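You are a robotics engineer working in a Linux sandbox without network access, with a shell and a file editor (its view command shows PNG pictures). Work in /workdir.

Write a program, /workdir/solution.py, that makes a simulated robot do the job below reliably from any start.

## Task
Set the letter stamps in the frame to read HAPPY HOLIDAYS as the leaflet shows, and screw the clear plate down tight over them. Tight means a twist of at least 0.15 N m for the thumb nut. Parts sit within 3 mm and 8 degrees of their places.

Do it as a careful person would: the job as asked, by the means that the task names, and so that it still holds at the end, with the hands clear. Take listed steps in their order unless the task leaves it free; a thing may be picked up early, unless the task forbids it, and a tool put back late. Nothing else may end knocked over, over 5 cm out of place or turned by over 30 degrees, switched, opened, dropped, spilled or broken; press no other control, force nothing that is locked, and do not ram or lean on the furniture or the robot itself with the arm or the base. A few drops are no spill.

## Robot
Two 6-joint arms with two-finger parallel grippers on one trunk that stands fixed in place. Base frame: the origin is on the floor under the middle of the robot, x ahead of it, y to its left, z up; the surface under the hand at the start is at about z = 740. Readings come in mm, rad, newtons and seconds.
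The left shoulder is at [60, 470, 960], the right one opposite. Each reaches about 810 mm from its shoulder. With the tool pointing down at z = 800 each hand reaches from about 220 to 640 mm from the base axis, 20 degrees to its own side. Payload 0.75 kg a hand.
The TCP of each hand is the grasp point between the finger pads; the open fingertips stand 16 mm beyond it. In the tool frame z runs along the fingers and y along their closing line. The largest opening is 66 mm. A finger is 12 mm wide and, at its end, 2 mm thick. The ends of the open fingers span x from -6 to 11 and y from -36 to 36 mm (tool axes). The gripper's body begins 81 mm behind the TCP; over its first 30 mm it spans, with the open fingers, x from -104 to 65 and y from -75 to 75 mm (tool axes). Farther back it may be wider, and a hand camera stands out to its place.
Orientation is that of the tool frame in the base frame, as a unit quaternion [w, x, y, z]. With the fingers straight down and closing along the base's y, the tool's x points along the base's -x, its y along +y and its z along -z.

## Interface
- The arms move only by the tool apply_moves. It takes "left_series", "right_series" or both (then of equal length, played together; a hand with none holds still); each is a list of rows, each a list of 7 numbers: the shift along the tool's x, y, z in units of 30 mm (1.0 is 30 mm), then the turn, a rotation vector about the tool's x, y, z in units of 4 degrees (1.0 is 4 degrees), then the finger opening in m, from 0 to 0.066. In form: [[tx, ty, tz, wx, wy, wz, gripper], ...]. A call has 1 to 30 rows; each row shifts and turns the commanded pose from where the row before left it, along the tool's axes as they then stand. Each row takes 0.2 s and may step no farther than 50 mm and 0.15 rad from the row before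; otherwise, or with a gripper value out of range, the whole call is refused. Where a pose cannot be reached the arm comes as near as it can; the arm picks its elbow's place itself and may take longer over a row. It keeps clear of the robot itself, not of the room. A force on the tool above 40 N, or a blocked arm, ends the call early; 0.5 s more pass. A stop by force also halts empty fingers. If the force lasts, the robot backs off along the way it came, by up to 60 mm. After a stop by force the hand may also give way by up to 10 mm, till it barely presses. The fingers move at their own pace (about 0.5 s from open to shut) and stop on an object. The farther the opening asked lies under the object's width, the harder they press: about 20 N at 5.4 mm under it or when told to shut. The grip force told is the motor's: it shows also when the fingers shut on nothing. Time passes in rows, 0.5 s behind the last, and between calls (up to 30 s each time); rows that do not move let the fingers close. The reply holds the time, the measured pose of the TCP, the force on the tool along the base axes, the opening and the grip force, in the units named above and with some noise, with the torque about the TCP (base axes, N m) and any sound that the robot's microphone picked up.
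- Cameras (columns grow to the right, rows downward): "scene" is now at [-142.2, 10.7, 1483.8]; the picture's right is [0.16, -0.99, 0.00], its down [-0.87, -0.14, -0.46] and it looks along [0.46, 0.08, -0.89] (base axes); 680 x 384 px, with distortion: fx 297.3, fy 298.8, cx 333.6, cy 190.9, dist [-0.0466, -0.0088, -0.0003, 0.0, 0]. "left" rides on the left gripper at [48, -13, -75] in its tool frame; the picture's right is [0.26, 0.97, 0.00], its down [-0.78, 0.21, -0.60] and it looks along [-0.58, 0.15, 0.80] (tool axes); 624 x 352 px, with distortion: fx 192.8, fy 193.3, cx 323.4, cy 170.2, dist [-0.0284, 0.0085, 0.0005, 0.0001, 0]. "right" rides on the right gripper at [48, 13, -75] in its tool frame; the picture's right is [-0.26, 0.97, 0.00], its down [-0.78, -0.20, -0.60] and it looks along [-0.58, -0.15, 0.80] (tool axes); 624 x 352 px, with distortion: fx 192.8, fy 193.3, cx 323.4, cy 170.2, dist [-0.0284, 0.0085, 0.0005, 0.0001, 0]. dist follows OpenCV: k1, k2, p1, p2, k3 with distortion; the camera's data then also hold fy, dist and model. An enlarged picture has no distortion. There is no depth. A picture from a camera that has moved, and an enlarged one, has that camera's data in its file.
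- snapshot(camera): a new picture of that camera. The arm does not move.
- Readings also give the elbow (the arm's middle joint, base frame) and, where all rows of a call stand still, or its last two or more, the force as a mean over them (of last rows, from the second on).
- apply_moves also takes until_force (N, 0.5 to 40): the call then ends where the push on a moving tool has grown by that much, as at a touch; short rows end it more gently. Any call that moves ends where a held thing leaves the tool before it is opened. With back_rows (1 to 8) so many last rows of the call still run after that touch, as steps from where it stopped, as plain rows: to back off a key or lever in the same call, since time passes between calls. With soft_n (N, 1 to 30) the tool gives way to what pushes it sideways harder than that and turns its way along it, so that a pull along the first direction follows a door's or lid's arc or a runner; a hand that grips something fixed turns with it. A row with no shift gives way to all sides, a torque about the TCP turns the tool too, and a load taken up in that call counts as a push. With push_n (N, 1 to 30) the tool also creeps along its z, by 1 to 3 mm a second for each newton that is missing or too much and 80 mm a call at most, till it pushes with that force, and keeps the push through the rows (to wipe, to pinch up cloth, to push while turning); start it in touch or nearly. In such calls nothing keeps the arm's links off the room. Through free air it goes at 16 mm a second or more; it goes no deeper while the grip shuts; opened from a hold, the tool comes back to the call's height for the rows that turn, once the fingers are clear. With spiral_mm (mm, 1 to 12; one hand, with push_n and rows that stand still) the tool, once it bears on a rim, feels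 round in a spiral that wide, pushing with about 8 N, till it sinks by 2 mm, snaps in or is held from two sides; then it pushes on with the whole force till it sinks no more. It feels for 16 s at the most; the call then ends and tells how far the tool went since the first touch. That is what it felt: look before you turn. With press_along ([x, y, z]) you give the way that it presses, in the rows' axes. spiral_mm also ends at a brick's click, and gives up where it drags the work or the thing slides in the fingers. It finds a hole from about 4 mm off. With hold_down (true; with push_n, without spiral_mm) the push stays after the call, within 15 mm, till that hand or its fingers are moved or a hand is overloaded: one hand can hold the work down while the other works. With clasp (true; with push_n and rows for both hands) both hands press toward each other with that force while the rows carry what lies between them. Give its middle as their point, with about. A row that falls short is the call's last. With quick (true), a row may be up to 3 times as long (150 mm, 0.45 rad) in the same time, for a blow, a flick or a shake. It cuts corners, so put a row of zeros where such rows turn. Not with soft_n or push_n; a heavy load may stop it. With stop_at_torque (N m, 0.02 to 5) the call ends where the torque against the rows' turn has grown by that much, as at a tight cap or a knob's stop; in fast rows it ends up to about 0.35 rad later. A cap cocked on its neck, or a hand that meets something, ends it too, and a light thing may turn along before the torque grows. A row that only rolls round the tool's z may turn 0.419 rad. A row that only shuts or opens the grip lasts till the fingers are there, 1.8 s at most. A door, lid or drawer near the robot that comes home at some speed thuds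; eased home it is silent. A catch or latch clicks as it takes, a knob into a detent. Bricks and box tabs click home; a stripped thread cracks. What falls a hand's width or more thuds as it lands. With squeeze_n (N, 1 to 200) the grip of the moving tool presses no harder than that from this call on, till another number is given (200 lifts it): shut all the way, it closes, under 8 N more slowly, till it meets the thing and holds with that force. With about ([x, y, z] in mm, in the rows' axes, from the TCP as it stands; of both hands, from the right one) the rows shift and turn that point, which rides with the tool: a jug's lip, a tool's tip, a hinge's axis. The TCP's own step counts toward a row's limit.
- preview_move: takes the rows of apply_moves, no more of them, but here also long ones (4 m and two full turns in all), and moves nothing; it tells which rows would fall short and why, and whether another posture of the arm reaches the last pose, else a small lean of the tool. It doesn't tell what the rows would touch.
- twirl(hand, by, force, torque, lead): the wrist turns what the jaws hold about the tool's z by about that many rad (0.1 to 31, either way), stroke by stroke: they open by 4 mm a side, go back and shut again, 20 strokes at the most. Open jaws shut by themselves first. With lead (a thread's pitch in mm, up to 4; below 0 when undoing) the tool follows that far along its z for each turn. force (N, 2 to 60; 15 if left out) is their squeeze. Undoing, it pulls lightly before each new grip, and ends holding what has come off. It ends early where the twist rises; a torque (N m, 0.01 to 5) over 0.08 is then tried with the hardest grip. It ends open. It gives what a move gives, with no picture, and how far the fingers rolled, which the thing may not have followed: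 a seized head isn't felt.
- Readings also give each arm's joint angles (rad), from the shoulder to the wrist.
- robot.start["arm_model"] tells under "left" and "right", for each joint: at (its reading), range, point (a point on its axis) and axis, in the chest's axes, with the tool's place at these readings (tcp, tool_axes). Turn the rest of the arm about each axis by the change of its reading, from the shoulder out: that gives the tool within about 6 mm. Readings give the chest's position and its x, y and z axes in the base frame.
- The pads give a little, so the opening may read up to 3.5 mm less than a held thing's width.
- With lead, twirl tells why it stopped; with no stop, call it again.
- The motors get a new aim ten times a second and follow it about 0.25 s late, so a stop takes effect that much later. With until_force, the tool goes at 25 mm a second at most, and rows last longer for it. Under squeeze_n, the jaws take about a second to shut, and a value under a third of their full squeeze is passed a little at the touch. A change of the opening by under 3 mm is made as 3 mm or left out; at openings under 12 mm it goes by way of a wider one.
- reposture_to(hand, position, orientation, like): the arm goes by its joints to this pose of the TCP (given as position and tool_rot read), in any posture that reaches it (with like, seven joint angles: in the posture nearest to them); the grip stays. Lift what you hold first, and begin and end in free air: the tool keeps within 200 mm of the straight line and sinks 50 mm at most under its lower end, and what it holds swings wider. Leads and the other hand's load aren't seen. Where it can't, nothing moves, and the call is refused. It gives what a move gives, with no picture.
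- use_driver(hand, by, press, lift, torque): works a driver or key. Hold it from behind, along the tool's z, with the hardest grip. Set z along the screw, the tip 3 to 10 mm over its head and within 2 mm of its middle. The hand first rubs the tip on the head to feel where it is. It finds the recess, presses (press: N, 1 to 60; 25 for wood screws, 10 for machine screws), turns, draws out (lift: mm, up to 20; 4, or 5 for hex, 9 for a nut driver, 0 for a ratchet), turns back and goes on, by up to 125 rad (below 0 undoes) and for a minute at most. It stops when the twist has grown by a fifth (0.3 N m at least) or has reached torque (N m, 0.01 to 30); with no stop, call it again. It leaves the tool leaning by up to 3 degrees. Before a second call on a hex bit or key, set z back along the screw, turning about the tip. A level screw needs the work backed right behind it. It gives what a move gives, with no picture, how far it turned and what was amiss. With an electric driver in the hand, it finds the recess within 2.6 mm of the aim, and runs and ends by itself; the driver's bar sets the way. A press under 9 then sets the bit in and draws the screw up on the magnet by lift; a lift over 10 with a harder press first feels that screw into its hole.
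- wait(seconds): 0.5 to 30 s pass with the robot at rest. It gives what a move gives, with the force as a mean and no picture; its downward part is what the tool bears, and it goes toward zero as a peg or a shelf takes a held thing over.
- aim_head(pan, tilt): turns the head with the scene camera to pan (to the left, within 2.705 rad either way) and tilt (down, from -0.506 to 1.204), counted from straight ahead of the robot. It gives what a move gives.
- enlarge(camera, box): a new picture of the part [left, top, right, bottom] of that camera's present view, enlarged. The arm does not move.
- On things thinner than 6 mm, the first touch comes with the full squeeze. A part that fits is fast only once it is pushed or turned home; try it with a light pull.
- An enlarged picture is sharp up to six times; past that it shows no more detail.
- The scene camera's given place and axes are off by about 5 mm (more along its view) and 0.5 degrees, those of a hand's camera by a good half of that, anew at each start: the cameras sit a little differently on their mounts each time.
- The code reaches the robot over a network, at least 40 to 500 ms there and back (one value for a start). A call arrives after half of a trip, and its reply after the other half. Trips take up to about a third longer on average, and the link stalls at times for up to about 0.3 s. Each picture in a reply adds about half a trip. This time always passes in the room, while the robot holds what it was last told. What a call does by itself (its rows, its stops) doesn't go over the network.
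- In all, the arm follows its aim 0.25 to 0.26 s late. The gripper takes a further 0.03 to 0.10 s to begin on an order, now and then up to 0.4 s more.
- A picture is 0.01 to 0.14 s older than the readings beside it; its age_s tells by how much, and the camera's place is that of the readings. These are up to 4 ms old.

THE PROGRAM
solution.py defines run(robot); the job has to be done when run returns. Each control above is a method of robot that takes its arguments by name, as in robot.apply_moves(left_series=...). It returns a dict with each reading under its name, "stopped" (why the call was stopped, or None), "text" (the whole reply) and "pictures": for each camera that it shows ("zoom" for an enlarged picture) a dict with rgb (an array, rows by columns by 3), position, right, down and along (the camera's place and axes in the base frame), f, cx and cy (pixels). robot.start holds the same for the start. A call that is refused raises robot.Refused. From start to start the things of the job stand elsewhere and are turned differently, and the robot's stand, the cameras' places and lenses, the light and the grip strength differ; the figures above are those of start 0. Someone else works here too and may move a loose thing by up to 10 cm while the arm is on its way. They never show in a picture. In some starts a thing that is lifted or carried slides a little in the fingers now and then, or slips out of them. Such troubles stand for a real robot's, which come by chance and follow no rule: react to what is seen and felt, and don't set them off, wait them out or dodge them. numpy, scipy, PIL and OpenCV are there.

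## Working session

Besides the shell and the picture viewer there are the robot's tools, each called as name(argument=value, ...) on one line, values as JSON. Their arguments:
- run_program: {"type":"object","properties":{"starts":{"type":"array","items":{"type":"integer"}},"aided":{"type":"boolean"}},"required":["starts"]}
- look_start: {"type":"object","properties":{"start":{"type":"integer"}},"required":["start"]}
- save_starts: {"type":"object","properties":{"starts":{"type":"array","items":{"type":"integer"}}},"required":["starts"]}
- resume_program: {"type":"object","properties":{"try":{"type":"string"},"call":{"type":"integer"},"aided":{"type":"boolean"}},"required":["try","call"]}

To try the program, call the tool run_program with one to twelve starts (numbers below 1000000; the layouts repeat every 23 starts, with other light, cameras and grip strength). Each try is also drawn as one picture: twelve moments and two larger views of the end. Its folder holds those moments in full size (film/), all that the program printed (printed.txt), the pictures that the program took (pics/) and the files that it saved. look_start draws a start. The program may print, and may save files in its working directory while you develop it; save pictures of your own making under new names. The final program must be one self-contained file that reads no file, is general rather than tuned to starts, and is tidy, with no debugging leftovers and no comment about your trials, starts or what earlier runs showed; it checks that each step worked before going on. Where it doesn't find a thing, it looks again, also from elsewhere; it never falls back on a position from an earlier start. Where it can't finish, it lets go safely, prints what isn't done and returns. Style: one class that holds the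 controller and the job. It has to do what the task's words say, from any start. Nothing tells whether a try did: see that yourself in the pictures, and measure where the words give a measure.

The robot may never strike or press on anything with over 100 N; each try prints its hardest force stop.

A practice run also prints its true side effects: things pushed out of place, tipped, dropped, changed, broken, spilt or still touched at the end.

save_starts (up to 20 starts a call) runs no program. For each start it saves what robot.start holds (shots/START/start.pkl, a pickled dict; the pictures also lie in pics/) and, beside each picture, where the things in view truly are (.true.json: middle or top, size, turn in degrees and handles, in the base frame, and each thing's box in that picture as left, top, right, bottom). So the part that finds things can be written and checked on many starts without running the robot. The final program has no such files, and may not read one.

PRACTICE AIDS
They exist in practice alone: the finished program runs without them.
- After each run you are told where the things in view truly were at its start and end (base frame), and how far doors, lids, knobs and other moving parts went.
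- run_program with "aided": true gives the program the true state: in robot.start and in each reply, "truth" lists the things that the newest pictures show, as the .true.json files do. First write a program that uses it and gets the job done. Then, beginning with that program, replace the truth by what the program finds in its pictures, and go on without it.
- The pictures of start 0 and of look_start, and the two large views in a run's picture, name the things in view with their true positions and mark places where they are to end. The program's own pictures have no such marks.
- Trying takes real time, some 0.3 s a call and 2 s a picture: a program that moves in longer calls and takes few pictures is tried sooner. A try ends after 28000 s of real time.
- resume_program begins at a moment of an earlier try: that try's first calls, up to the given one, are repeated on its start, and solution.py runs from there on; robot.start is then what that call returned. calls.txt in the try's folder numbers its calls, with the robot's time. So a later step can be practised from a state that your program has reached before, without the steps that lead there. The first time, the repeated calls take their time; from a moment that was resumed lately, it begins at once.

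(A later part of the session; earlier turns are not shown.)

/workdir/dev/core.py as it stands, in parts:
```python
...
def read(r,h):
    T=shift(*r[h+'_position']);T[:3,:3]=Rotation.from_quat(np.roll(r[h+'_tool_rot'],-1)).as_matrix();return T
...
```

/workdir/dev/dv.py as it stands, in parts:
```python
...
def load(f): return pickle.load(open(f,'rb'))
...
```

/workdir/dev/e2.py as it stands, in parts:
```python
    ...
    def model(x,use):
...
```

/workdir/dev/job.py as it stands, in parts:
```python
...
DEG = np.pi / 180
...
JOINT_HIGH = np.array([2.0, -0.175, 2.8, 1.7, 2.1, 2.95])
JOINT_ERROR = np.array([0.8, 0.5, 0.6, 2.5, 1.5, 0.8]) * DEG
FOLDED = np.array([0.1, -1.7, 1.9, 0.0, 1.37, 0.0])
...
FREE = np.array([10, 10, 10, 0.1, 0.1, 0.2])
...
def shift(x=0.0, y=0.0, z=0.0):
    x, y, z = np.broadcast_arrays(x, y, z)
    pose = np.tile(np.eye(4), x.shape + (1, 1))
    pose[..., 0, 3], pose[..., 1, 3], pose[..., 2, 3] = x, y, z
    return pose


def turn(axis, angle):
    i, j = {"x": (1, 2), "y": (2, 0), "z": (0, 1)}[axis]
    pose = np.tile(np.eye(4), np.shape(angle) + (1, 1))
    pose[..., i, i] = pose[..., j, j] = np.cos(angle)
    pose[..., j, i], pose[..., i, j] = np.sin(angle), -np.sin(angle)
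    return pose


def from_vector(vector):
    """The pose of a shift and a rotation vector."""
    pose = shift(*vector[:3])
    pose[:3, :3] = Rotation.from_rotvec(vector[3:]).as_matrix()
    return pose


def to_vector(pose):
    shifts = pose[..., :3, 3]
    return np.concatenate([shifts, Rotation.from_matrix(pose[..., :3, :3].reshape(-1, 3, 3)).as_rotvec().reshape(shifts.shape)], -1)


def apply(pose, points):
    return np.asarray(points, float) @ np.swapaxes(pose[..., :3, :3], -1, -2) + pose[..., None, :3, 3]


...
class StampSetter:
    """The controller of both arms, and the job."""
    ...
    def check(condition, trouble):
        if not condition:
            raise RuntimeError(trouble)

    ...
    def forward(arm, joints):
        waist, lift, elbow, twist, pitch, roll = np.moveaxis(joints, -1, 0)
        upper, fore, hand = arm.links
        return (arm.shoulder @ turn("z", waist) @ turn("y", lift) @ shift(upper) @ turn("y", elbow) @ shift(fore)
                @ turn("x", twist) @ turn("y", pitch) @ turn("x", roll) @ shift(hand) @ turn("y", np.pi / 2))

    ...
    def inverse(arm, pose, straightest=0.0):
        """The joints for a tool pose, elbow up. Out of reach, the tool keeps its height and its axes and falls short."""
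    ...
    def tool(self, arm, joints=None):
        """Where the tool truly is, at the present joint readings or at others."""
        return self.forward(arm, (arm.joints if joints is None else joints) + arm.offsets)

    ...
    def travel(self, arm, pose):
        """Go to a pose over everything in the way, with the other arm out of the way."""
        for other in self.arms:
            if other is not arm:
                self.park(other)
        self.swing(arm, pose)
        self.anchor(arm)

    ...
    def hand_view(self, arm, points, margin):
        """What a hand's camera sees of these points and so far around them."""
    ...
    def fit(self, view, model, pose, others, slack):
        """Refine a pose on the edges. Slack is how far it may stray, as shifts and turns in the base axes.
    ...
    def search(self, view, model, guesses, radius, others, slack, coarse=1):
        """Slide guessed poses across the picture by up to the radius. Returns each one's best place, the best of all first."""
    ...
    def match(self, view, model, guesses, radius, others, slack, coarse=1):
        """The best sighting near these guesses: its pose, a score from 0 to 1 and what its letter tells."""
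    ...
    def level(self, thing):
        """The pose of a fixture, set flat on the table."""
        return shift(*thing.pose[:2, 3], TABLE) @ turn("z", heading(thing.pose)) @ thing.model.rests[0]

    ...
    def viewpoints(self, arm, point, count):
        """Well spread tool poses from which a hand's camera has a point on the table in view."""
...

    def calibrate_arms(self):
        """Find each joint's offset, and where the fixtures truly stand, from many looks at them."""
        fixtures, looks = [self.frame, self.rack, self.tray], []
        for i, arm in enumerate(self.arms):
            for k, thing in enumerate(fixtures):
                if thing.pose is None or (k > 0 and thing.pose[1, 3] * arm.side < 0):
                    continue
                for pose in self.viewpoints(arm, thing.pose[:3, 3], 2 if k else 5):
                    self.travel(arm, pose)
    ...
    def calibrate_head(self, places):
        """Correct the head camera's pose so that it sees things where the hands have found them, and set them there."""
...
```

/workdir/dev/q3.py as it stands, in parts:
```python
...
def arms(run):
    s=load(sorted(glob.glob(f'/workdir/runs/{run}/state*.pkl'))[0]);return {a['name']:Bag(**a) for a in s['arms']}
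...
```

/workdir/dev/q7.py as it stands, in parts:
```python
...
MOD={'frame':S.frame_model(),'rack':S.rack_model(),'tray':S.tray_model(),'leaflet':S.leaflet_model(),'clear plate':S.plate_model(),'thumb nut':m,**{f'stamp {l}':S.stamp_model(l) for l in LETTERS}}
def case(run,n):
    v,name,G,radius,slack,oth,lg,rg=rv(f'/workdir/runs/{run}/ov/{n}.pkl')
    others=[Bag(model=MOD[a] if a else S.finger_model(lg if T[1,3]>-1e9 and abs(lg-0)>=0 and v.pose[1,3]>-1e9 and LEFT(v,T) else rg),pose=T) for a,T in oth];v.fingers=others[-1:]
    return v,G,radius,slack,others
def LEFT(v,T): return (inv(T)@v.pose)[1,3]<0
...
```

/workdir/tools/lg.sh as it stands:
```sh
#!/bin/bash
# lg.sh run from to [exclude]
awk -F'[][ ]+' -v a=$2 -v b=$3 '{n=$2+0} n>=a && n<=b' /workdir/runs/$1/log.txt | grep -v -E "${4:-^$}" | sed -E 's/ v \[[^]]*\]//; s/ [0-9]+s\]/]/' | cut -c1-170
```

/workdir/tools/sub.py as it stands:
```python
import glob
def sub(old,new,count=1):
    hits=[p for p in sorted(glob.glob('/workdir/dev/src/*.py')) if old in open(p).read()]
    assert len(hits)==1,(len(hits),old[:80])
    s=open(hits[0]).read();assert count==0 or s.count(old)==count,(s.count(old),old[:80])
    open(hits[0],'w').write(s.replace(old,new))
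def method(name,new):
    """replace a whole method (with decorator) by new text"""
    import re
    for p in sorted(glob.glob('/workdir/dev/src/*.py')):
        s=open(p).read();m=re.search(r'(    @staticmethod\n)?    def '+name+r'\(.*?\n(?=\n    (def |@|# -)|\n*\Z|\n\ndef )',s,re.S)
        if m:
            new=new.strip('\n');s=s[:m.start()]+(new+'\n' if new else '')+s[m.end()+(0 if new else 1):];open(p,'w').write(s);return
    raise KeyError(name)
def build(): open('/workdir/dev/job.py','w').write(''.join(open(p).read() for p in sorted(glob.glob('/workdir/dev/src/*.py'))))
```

```bash
cd /workdir && tools/lg.sh 034_start79 56 135 "settle|plan|gap" | head -40; grep -h -E "^\[[0-9]+ [0-9]+s\] (left|right) off" runs/03[1-4]*/log.txt | sed -E 's/.*off \[([^]]*)\].*/\1/' | python3 -c "
import sys,numpy as np
A=np.array([[float(x) for x in l.split()] for l in sys.stdin]);print(len(A),A.mean(0).round(2),A.std(0).round(2),abs(A).max(0))"
for f in runs/03[1-4]*/log.txt; do awk '/left off/{exit} / m[0-9]+ (frame|rack|tray) /{print $5}' $f | tr '\n' ' '; echo; done | python3 -c "
import sys,numpy as np
L=[[float(x) for x in l.split()] for l in sys.stdin];a=np.concatenate(L);print(len(a),np.histogram(a,np.arange(0,1.05,.1))[0]);print([sum(x<.5 for x in l) for l in L])"
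```

```text
[61]   m11 fingers 0.80 [340.9, -229.9, 999.9] y179.9 t180.0 d [0.0, 0.0, -0.0] 0.2
[75]   m12 frame 0.43 [527.2, 30.6, 750.4] y-96.6 t1.6 d [-0.5, 13.2, -7.1] 3.2
[78]   m13 frame 0.71 [517.5, -4.4, 768.7] y-100.1 t6.1 d [-10.1, -21.8, 11.2] 8.9
[81]   m14 frame 0.76 [535.5, 36.9, 753.8] y-96.2 t7.2 d [7.8, 19.5, -3.7] 7.6
[84]   m15 frame 0.20 [485.2, 12.3, 739.9] y-99.0 t1.4 d [-42.5, -5.0, -17.6] 5.4
[87]   m16 frame 0.72 [531.6, 26.0, 758.5] y-97.2 t7.4 d [3.9, 8.6, 1.0] 8.2
[91]   m17 rack 0.72 [556.0, 295.9, 763.1] y85.7 t6.8 d [-2.5, 21.2, -1.9] 7.9
[94]   m18 rack 0.29 [531.1, 256.8, 747.5] y82.4 t1.6 d [-27.3, -17.9, -17.5] 7.4
[100]   m19 frame 0.89 [523.6, 31.1, 762.0] y-95.4 t2.1 d [-4.1, 13.7, 4.5] 2.7
[103]   m20 frame 0.88 [524.1, 23.0, 751.9] y-95.0 t1.1 d [-3.6, 5.6, -5.6] 1.7
[106]   m21 frame 0.89 [522.7, 25.7, 753.1] y-95.8 t1.5 d [-5.0, 8.4, -4.4] 2.5
[109]   m22 frame 0.90 [523.1, 29.1, 761.0] y-95.4 t1.6 d [-4.5, 11.7, 3.5] 2.3
[112]   m23 frame 0.86 [515.1, 37.0, 766.2] y-93.7 t2.3 d [-12.6, 19.6, 8.7] 2.3
[115]   m24 tray 0.64 [567.2, -251.3, 746.3] y-94.6 t2.2 d [-2.3, 6.2, -1.7] 2.7
[118]   m25 tray 0.74 [568.8, -250.3, 747.9] y-94.4 t1.4 d [-0.6, 7.1, -0.1] 2.0
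[118] left off [ 2.12 -0.23 -0.1  -6.78 -0.58 -0.35] mount [ 1.58  5.    1.61  0.15  0.05 -0.25]
[118] right off [-1.56 -0.15  0.39  1.75  1.26 -3.13] mount [ 1.1   0.62 -4.96  0.21  0.26 -0.15]
[118] head [-0.96  2.46  0.75 -0.45  0.09  0.21] ['[523.4, 16.6, 757.5] y-94.1 t0.0', '[554.0, 274.8, 765.2] y89.4 t0.0', '[560.8, -258.4, 747.1] y-93.2 t0.0', '[705.2, 4
[128] SURVEY leaflet [685.2, 38.0, 747.1] y-90.4 t0.1; clear plate [592.3, -260.2, 777.2] y86.9 t0.0; stamp H [626.3, 107.2, 763.0] y-3.1 t0.0; stamp A [362.3, 159.7, 763
[128]   overview m26
[128] ===== haul_frame 12
[132]   m27 stamp A 0.01 [373.4, 154.2, 762.5] y-135.3 t1.1 d [11.1, -5.5, -0.5] 6.1
[132]   m28 stamp A 0.01 [380.5, 163.9, 766.9] y50.4 t20.1 d [18.3, 4.2, 3.9] 177.9
[132]   m29 stamp A 0.01 [371.0, 144.6, 772.7] y-102.8 t119.7 d [8.7, -15.1, 9.7] 32.9
[132] !!! TROUBLE it is not where it was
130 [-0.06 -0.05  0.09 -0.21 -0.03 -0.33] [0.83 0.17 0.28 2.12 1.33 1.89] [2.18 0.52 1.02 6.84 3.24 5.06]
665 [  0   2   7   9  16  37 114 153 258  69]
[2, 0, 0, 0, 1, 0, 0, 0, 2, 1, 2, 0, 0, 0, 0, 0, 4, 1, 3, 0, 1, 3, 1, 0, 0, 0, 0, 1, 0, 0, 0, 0, 0, 0, 1, 0, 0, 0, 0, 0, 0, 0, 3, 0, 7, 0, 1]
```

```bash
cd /workdir/dev && cat > cal1.py <<'EOF'
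from q7 import *
import os
S=StampSetter(Bag(start=load('/workdir/shots/0/start.pkl')))
rows=[]
for run in sorted(os.path.basename(p) for p in glob.glob('/workdir/runs/03[1-4]_*'))[int(sys.argv[1])::2]:
    for l in open(f'/workdir/runs/{run}/log.txt'):
        if 'left off' in l or 'TROUBLE' in l: break
        g=re.search(r' m(\d+) (frame|rack|tray) (0\.\d+)',l)
        if g and (float(g[3])<.6 or int(g[1])==5):
            v,G,radius,slack,others=case(run,int(g[1]));T=others[-1].pose;arm=S.arms[0 if LEFT(v,T) else 1];q=S.inverse(arm,T)
            r=[]
            for E in (np.outer([-2,0,2],JOINT_ERROR*[0,0,0,1,0,0]),np.array([[0,0,0,a,b,0] for a in(-6,-3,0,3,6) for b in(-2,2)])*DEG):
                GG=((T@inv(S.tool(arm,q+E)))[:,None]@G).reshape(-1,4,4);t=time.time()
                r.append(S.match(v,MOD[g[2]],GG,radius,others,slack).score);r.append(time.time()-t)
            print(run,g[1],g[2],g[3],np.round(r,2),flush=True)
EOF
(OMP_NUM_THREADS=1 python3 cal1.py 0 > /tmp/a0 2>&1 &  OMP_NUM_THREADS=1 python3 cal1.py 1 > /tmp/a1 2>&1; wait); sort /tmp/a0 /tmp/a1 | awk '$4<0.6' | cut -c1-70; sort /tmp/a0 /tmp/a1 | awk '$4>=0.6' | tr -d '[]' | awk '{a+=$4;b+=$5;c+=$7;n++; if($5<$4-.1)print} END{print a/n,b/n,c/n}'
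```

```text
031_start46 15 tray 0.47 [0.56 0.11 0.62 0.23]
031_start46 9 rack 0.24 [0.79 0.11 0.79 0.25]
031_start47 15 tray 0.59 [0.59 0.09 0.59 0.19]
031_start48 9 rack 0.51 [0.81 0.12 0.81 0.26]
031_start50 10 frame 0.45 [0.45 0.18 0.52 0.45]
031_start52 13 frame 0.57 [0.57 0.17 0.43 0.42]
031_start52 4 frame 0.58 [0.38 0.16 0.27 0.41]
031_start53 11 frame 0.59 [0.41 0.19 0.88 0.43]
031_start53 15 tray 0.59 [0.6  0.1  0.63 0.23]
031_start54 15 tray 0.56 [0.65 0.11 0.65 0.24]
031_start54 4 frame 0.47 [0.37 0.17 0.52 0.4 ]
031_start54 9 rack 0.25 [0.55 0.1  0.4  0.24]
031_start55 10 frame 0.40 [0.33 0.18 0.22 0.42]
031_start56 6 frame 0.14 [0.23 0.18 0.5  0.44]
031_start56 9 rack 0.27 [0.37 0.11 0.78 0.28]
031_start57 15 tray 0.54 [0.53 0.12 0.54 0.24]
031_start57 6 frame 0.50 [0.55 0.2  0.9  0.44]
032_start13 15 tray 0.58 [0.58 0.11 0.58 0.26]
032_start13 16 tray 0.55 [0.6  0.1  0.6  0.21]
032_start15 16 tray 0.58 [0.58 0.11 0.58 0.26]
032_start16 11 frame 0.54 [0.9  0.16 0.9  0.4 ]
032_start16 13 frame 0.43 [0.32 0.18 0.57 0.43]
032_start16 15 tray 0.35 [0.34 0.09 0.48 0.21]
032_start16 16 tray 0.43 [0.31 0.1  0.3  0.24]
032_start16 3 frame 0.54 [0.54 0.16 0.81 0.37]
032_start16 9 rack 0.40 [0.23 0.1  0.49 0.22]
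032_start17 15 tray 0.58 [0.57 0.1  0.57 0.24]
032_start17 8 rack 0.34 [0.22 0.1  0.21 0.24]
032_start17 9 rack 0.57 [0.57 0.09 0.61 0.17]
032_start18 15 tray 0.31 [0.58 0.11 0.59 0.22]
032_start18 16 tray 0.44 [0.44 0.09 0.69 0.19]
032_start18 3 frame 0.59 [0.59 0.18 0.86 0.35]
032_start18 9 rack 0.47 [0.47 0.1  0.47 0.24]
032_start20 8 rack 0.55 [0.78 0.1  0.7  0.22]
032_start20 9 rack 0.39 [0.71 0.09 0.71 0.18]
032_start21 15 tray 0.41 [0.42 0.11 0.7  0.24]
032_start21 16 tray 0.35 [0.42 0.1  0.67 0.2 ]
032_start21 9 rack 0.34 [0.75 0.11 0.75 0.24]
032_start22 6 frame 0.58 [0.42 0.16 0.78 0.38]
032_start22 9 rack 0.31 [0.77 0.1  0.77 0.22]
033_start59 15 tray 0.55 [0.55 0.1  0.55 0.21]
033_start61 13 frame 0.50 [0.52 0.16 0.73 0.34]
033_start62 4 frame 0.53 [0.47 0.17 0.42 0.41]
033_start62 8 rack 0.45 [0.57 0.1  0.49 0.2 ]
033_start64 3 frame 0.52 [0.52 0.15 0.75 0.34]
033_start65 15 tray 0.56 [0.56 0.1  0.57 0.22]
033_start67 14 frame 0.54 [0.58 0.15 0.37 0.39]
033_start68 14 frame 0.58 [0.58 0.18 0.91 0.38]
033_start74 13 frame 0.43 [0.9  0.17 0.45 0.4 ]
033_start74 15 tray 0.59 [0.6  0.1  0.6  0.19]
034_start69 8 rack 0.59 [0.59 0.08 0.59 0.17]
034_start77 16 tray 0.47 [0.6  0.09 0.65 0.19]
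034_start77 4 frame 0.44 [0.36 0.16 0.5  0.39]
034_start77 9 rack 0.36 [0.32 0.1  0.34 0.21]
034_start79 3 frame 0.43 [0.38 0.14 0.73 0.31]
034_start79 4 frame 0.37 [0.72 0.13 0.72 0.32]
034_start79 6 frame 0.19 [0.35 0.16 0.56 0.37]
034_start79 9 rack 0.29 [0.37 0.1  0.37 0.21]
034_start80 4 frame 0.54 [0.36 0.17 0.68 0.41]
034_start87 3 frame 0.54 [0.54 0.13 0.79 0.32]
034_start87 9 rack 0.28 [0.49 0.1  0.63 0.21]
033_start61 5 frame 0.89 0.72 0.17 0.89 0.41
0.831915 0.828085 0.831277
```

```bash
cd /workdir && cat > /tmp/e6.py <<'EOF'
import sys; sys.path.insert(0,'/workdir/tools')
from sub import *
method('calibrate_arms','''
    def look_around(self, fixtures):
        """Views of the fixtures from many postures of both arms."""
        looks = []
        for i, arm in enumerate(self.arms):
            for k, thing in enumerate(fixtures):
                if thing.pose is not None and (thing is self.frame or thing.pose[1, 3] * arm.side > 0):
                    for pose in self.viewpoints(arm, thing.pose[:3, 3], 5 if thing is self.frame else 2):
                        self.travel(arm, pose)
                        view = self.hand_view(arm, apply(thing.pose, thing.model.corners), 25)
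                        looks.append((i, k, arm.joints, view))
        return looks

    def calibrate_arms(self):
        """Find each joint's offset, and where the fixtures truly stand. Each round matches the views from the last one's result."""
        fixtures = [self.frame, self.rack, self.tray]
        guesses = np.array([np.eye(4) if thing.pose is None else self.level(thing) for thing in fixtures])
        looks, x = self.look_around(fixtures), np.zeros(36)

        def unpack(x):
            skews = [shift(z=15) @ from_vector(v * np.repeat([0.7, 0.005], 3)) @ shift(z=-15) for v in x[12:24].reshape(2, 6)]
            places = shift(12 * x[24:27], 12 * x[27:30], x[30:33] * [0.3, 1, 1]) @ guesses @ turn("z", x[33:] * DEG)
            return x[:12].reshape(2, 6) * JOINT_ERROR, skews, places

        def misses(x):
            offsets, skews, places = unpack(x)
            errors = [to_vector(inv(places[k]) @ self.forward(self.arms[i], joints + offsets[i]) @ skews[i] @ seen)
                      / np.repeat([0.8, 0.003], 3) / (2 if k else 1) for i, k, joints, seen in sights]
            return np.r_[np.ravel(errors), x]

        for radius in (45, 20, 8):
            (offsets, skews, places), sights = unpack(x), []
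            for i, k, joints, view in looks:
                tool = view.fingers[0].pose = self.forward(self.arms[i], joints + offsets[i]) @ skews[i]
                view.pose, spins = tool @ self.arms[i].mount, turn("z", np.linspace(-1, 1, 9) * radius / 6 * DEG)
                sighting = self.match(view, fixtures[k].model, places[k] @ spins, radius, view.fingers, FREE * 3)
                if sighting.score > 0.5 + radius / 450:
                    pose, _ = self.fit(view, fixtures[k].model, sighting.pose, view.fingers, FREE * 3)
                    sights.append((i, k, joints, inv(tool) @ pose))
            x = least_squares(misses, x, loss="soft_l1").x
        offsets, skews, places = unpack(x)
        for i, arm in enumerate(self.arms):
            self.check(sum(sight[0] == i for sight in sights) > 3, f"the {arm.name} hand's camera does not see the frame")
            arm.offsets, arm.mount = offsets[i], skews[i] @ arm.mount
        self.calibrate_head([(fixtures[k], places[k]) for k in {sight[1] for sight in sights}])
''')
sub('JOINT_ERROR = np.array([0.8, 0.5, 0.6, 2.5, 1.5, 0.8]) * DEG','JOINT_ERROR = np.array([0.9, 0.4, 0.5, 2.5, 1.5, 2.0]) * DEG')
build()
EOF
python3 /tmp/e6.py; cd dev; cat > cal2.py <<'EOF'
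from q7 import *
import os,job
for run in sorted(os.path.basename(p) for p in glob.glob('/workdir/runs/03[1-4]_*'))[int(sys.argv[1])::2]:
    S=StampSetter(Bag(start=load('/workdir/shots/0/start.pkl')));looks=[];old=[]
    T=open(f'/workdir/runs/{run}/log.txt').read()
    for l in T.split('\n'):
        if 'left off' in l or 'TROUBLE' in l: break
        g=re.search(r' m(\d+) (frame|rack|tray) (0\.\d+)',l)
        if g:
            v,G,radius,slack,others=case(run,int(g[1]));P=others[-1].pose;i=0 if LEFT(v,P) else 1;arm=S.arms[i];k=['frame','rack','tray'].index(g[2])
            arm.mount=inv(P)@v.pose;S.fixtures[k].pose=G[4];looks.append((i,k,S.inverse(arm,P),v));old.append(float(g[3]))
    S.look_around=lambda f:looks;S.calibrate_head=lambda p:None;om=S.match;L=[]
    def m(*a,**k):
        r=om(*a,**k);L.append(r.score);return r
    S.match=m;C=[]
    def ls(f,x,**k):
        r=least_squares(f,x,**k);C.append(np.sqrt(np.mean(r.fun[:-36]**2)));return r
    job.least_squares=ls;t=time.time()
    try: S.calibrate_arms()
    except RuntimeError as e: print(e)
    L=np.reshape(L,(3,-1));o=np.array([[float(x) for x in s.split()] for s in re.findall(r'off \[([^]]*)\]',T)[:2]])
    print(run[1:],'n<.6',sum(np.array(old)<.6),(L<.6).sum(1),'min %.2f'%L[2].min(),'rms',np.round(C,2),'doff',abs(np.array([a.offsets for a in S.arms])/DEG-o).max(0).round(1),'%.0fs'%(time.time()-t),flush=True)
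EOF
(OMP_NUM_THREADS=1 python3 cal2.py 0 > /tmp/a0 2>&1 &  OMP_NUM_THREADS=1 python3 cal2.py 1 > /tmp/a1 2>&1; wait); sort /tmp/a0 /tmp/a1 | cut -c1-120
```

```text
31_start46 n<.6 2 [2 0 0] min 0.62 rms [0.56 0.54 0.54] doff [0.  0.1 0.1 0.  0.  0.1] 5s
31_start47 n<.6 1 [1 1 1] min 0.60 rms [0.63 0.64 0.64] doff [0.  0.  0.  0.  0.  0.1] 5s
31_start48 n<.6 1 [1 0 0] min 0.64 rms [0.49 0.48 0.48] doff [0.  0.1 0.1 0.  0.1 0.2] 5s
31_start49 n<.6 0 [0 0 0] min 0.62 rms [0.41 0.41 0.41] doff [0. 0. 0. 0. 0. 0.] 5s
31_start50 n<.6 1 [1 0 0] min 0.65 rms [0.45 0.44 0.44] doff [0.2 0.  0.  0.2 0.1 0.4] 5s
31_start51 n<.6 0 [0 1 1] min 0.59 rms [0.37 0.37 0.37] doff [0.  0.  0.  0.  0.  0.1] 5s
31_start52 n<.6 2 [1 0 0] min 0.65 rms [0.44 0.51 0.51] doff [0.  0.1 0.1 0.  0.  0.1] 5s
31_start53 n<.6 2 [2 0 1] min 0.59 rms [0.51 0.49 0.83] doff [0.  0.  0.  0.  0.  0.1] 5s
31_start54 n<.6 3 [2 0 0] min 0.63 rms [1.02 0.8  0.8 ] doff [0.1 0.2 0.3 0.  0.1 0.1] 5s
31_start55 n<.6 1 [1 0 0] min 0.68 rms [2.98 0.39 0.39] doff [0.1 0.1 0.1 0.1 0.  0.1] 5s
31_start56 n<.6 2 [2 0 0] min 0.61 rms [3.13 0.78 0.79] doff [0.1 0.  0.1 0.1 0.1 0.2] 5s
31_start57 n<.6 2 [2 1 1] min 0.53 rms [3.19 0.53 0.52] doff [0.  0.  0.1 0.  0.1 0.2] 5s
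32_start12 n<.6 0 [0 0 0] min 0.64 rms [0.58 0.58 0.58] doff [0.  0.  0.  0.  0.  0.1] 5s
32_start13 n<.6 2 [2 2 2] min 0.58 rms [0.92 0.84 0.84] doff [0.  0.  0.  0.  0.  0.1] 5s
32_start14 n<.6 0 [0 0 0] min 0.61 rms [0.37 0.37 0.37] doff [0.  0.  0.1 0.  0.  0.1] 5s
32_start15 n<.6 1 [1 1 1] min 0.58 rms [0.43 0.43 0.43] doff [0.  0.  0.  0.  0.  0.1] 5s
32_start16 n<.6 6 [6 2 2] min 0.17 rms [0.38 0.49 0.49] doff [0.1 0.4 0.9 0.1 0.6 0.3] 6s
32_start17 n<.6 3 [2 1 1] min 0.58 rms [0.64 0.66 0.66] doff [0.  0.  0.  0.  0.  0.1] 6s
32_start18 n<.6 4 [4 2 2] min 0.41 rms [0.4 0.4 0.4] doff [0.  0.1 0.1 0.  0.  0.2] 5s
32_start19 n<.6 0 [0 0 0] min 0.65 rms [0.59 0.55 0.55] doff [0.  0.  0.  0.  0.  0.1] 6s
32_start20 n<.6 2 [2 2 0] min 0.71 rms [0.47 0.45 0.45] doff [0.  0.1 0.1 0.  0.1 0.1] 6s
32_start21 n<.6 3 [3 1 0] min 0.65 rms [0.58 0.56 0.56] doff [0.  0.1 0.1 0.  0.1 0.1] 6s
32_start22 n<.6 2 [2 0 0] min 0.61 rms [0.81 0.79 0.79] doff [0.  0.  0.  0.  0.  0.2] 6s
33_start58 n<.6 0 [0 0 0] min 0.64 rms [0.71 0.71 0.71] doff [0.  0.  0.  0.  0.  0.1] 6s
33_start59 n<.6 1 [1 1 1] min 0.55 rms [0.49 0.47 0.47] doff [0.  0.  0.1 0.  0.  0.1] 6s
33_start60 n<.6 0 [0 0 0] min 0.64 rms [0.38 0.38 0.38] doff [0.  0.  0.1 0.  0.  0.1] 6s
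33_start61 n<.6 1 [1 0 0] min 0.60 rms [0.53 0.57 0.57] doff [0.  0.2 0.2 0.  0.  0.2] 6s
33_start62 n<.6 2 [4 0 0] min 0.61 rms [0.85 0.8  0.8 ] doff [0.  0.  0.1 0.  0.1 0.1] 6s
33_start63 n<.6 0 [0 0 0] min 0.63 rms [1.02 0.59 0.59] doff [0.  0.  0.  0.  0.1 0.2] 6s
33_start64 n<.6 1 [1 0 0] min 0.63 rms [0.43 0.47 0.46] doff [0.  0.  0.  0.1 0.  0.1] 6s
33_start65 n<.6 1 [1 1 1] min 0.57 rms [0.67 0.65 0.65] doff [0.  0.  0.  0.  0.  0.1] 6s
33_start66 n<.6 0 [0 0 0] min 0.64 rms [0.29 0.29 0.29] doff [0.  0.  0.  0.  0.  0.1] 6s
33_start67 n<.6 1 [1 1 0] min 0.66 rms [2.78 1.04 0.38] doff [0.4 0.1 0.1 0.1 0.  0.1] 7s
33_start68 n<.6 1 [1 0 0] min 0.67 rms [0.63 0.61 0.61] doff [0.  0.1 0.2 0.  0.1 0.3] 6s
33_start74 n<.6 2 [3 1 1] min 0.60 rms [0.42 0.41 0.41] doff [0.  0.1 0.1 0.  0.1 0.2] 7s
34_start69 n<.6 1 [2 1 1] min 0.59 rms [0.45 0.46 0.46] doff [0.  0.  0.  0.  0.  0.1] 7s
34_start70 n<.6 0 [1 1 1] min 0.60 rms [0.59 0.57 0.58] doff [0.  0.  0.1 0.  0.  0.1] 7s
34_start71 n<.6 0 [0 0 0] min 0.62 rms [0.86 0.58 0.58] doff [0.1 0.  0.  0.1 0.1 0.2] 7s
34_start72 n<.6 0 [0 0 0] min 0.64 rms [0.49 0.42 0.42] doff [0.  0.  0.1 0.  0.  0. ] 7s
34_start73 n<.6 0 [0 0 0] min 0.64 rms [0.91 0.42 0.42] doff [0.  0.  0.1 0.  0.1 0.2] 7s
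34_start75 n<.6 0 [0 0 0] min 0.62 rms [0.85 0.85 0.85] doff [0.1 0.1 0.1 0.1 0.1 0.1] 7s
34_start76 n<.6 0 [0 0 0] min 0.62 rms [0.91 0.91 0.91] doff [0.  0.  0.  0.  0.  0.1] 7s
34_start77 n<.6 3 [3 0 0] min 0.65 rms [1.28 1.22 1.22] doff [0.1 0.2 0.3 0.  0.  0.1] 6s
34_start78 n<.6 0 [0 0 0] min 0.64 rms [0.69 0.69 0.69] doff [0.  0.  0.  0.  0.  0.1] 7s
34_start79 n<.6 4 [4 0 0] min 0.70 rms [0.26 0.86 0.86] doff [1.6 0.2 0.4 1.8 1.3 3.1] 3s
34_start80 n<.6 1 [1 0 0] min 0.62 rms [0.81 0.76 0.77] doff [0.  0.  0.  0.  0.  0.1] 6s
34_start87 n<.6 2 [2 0 0] min 0.61 rms [0.57 0.61 0.61] doff [0.  0.  0.  0.  0.  0.1] 7s
the right hand's camera does not see the frame
```

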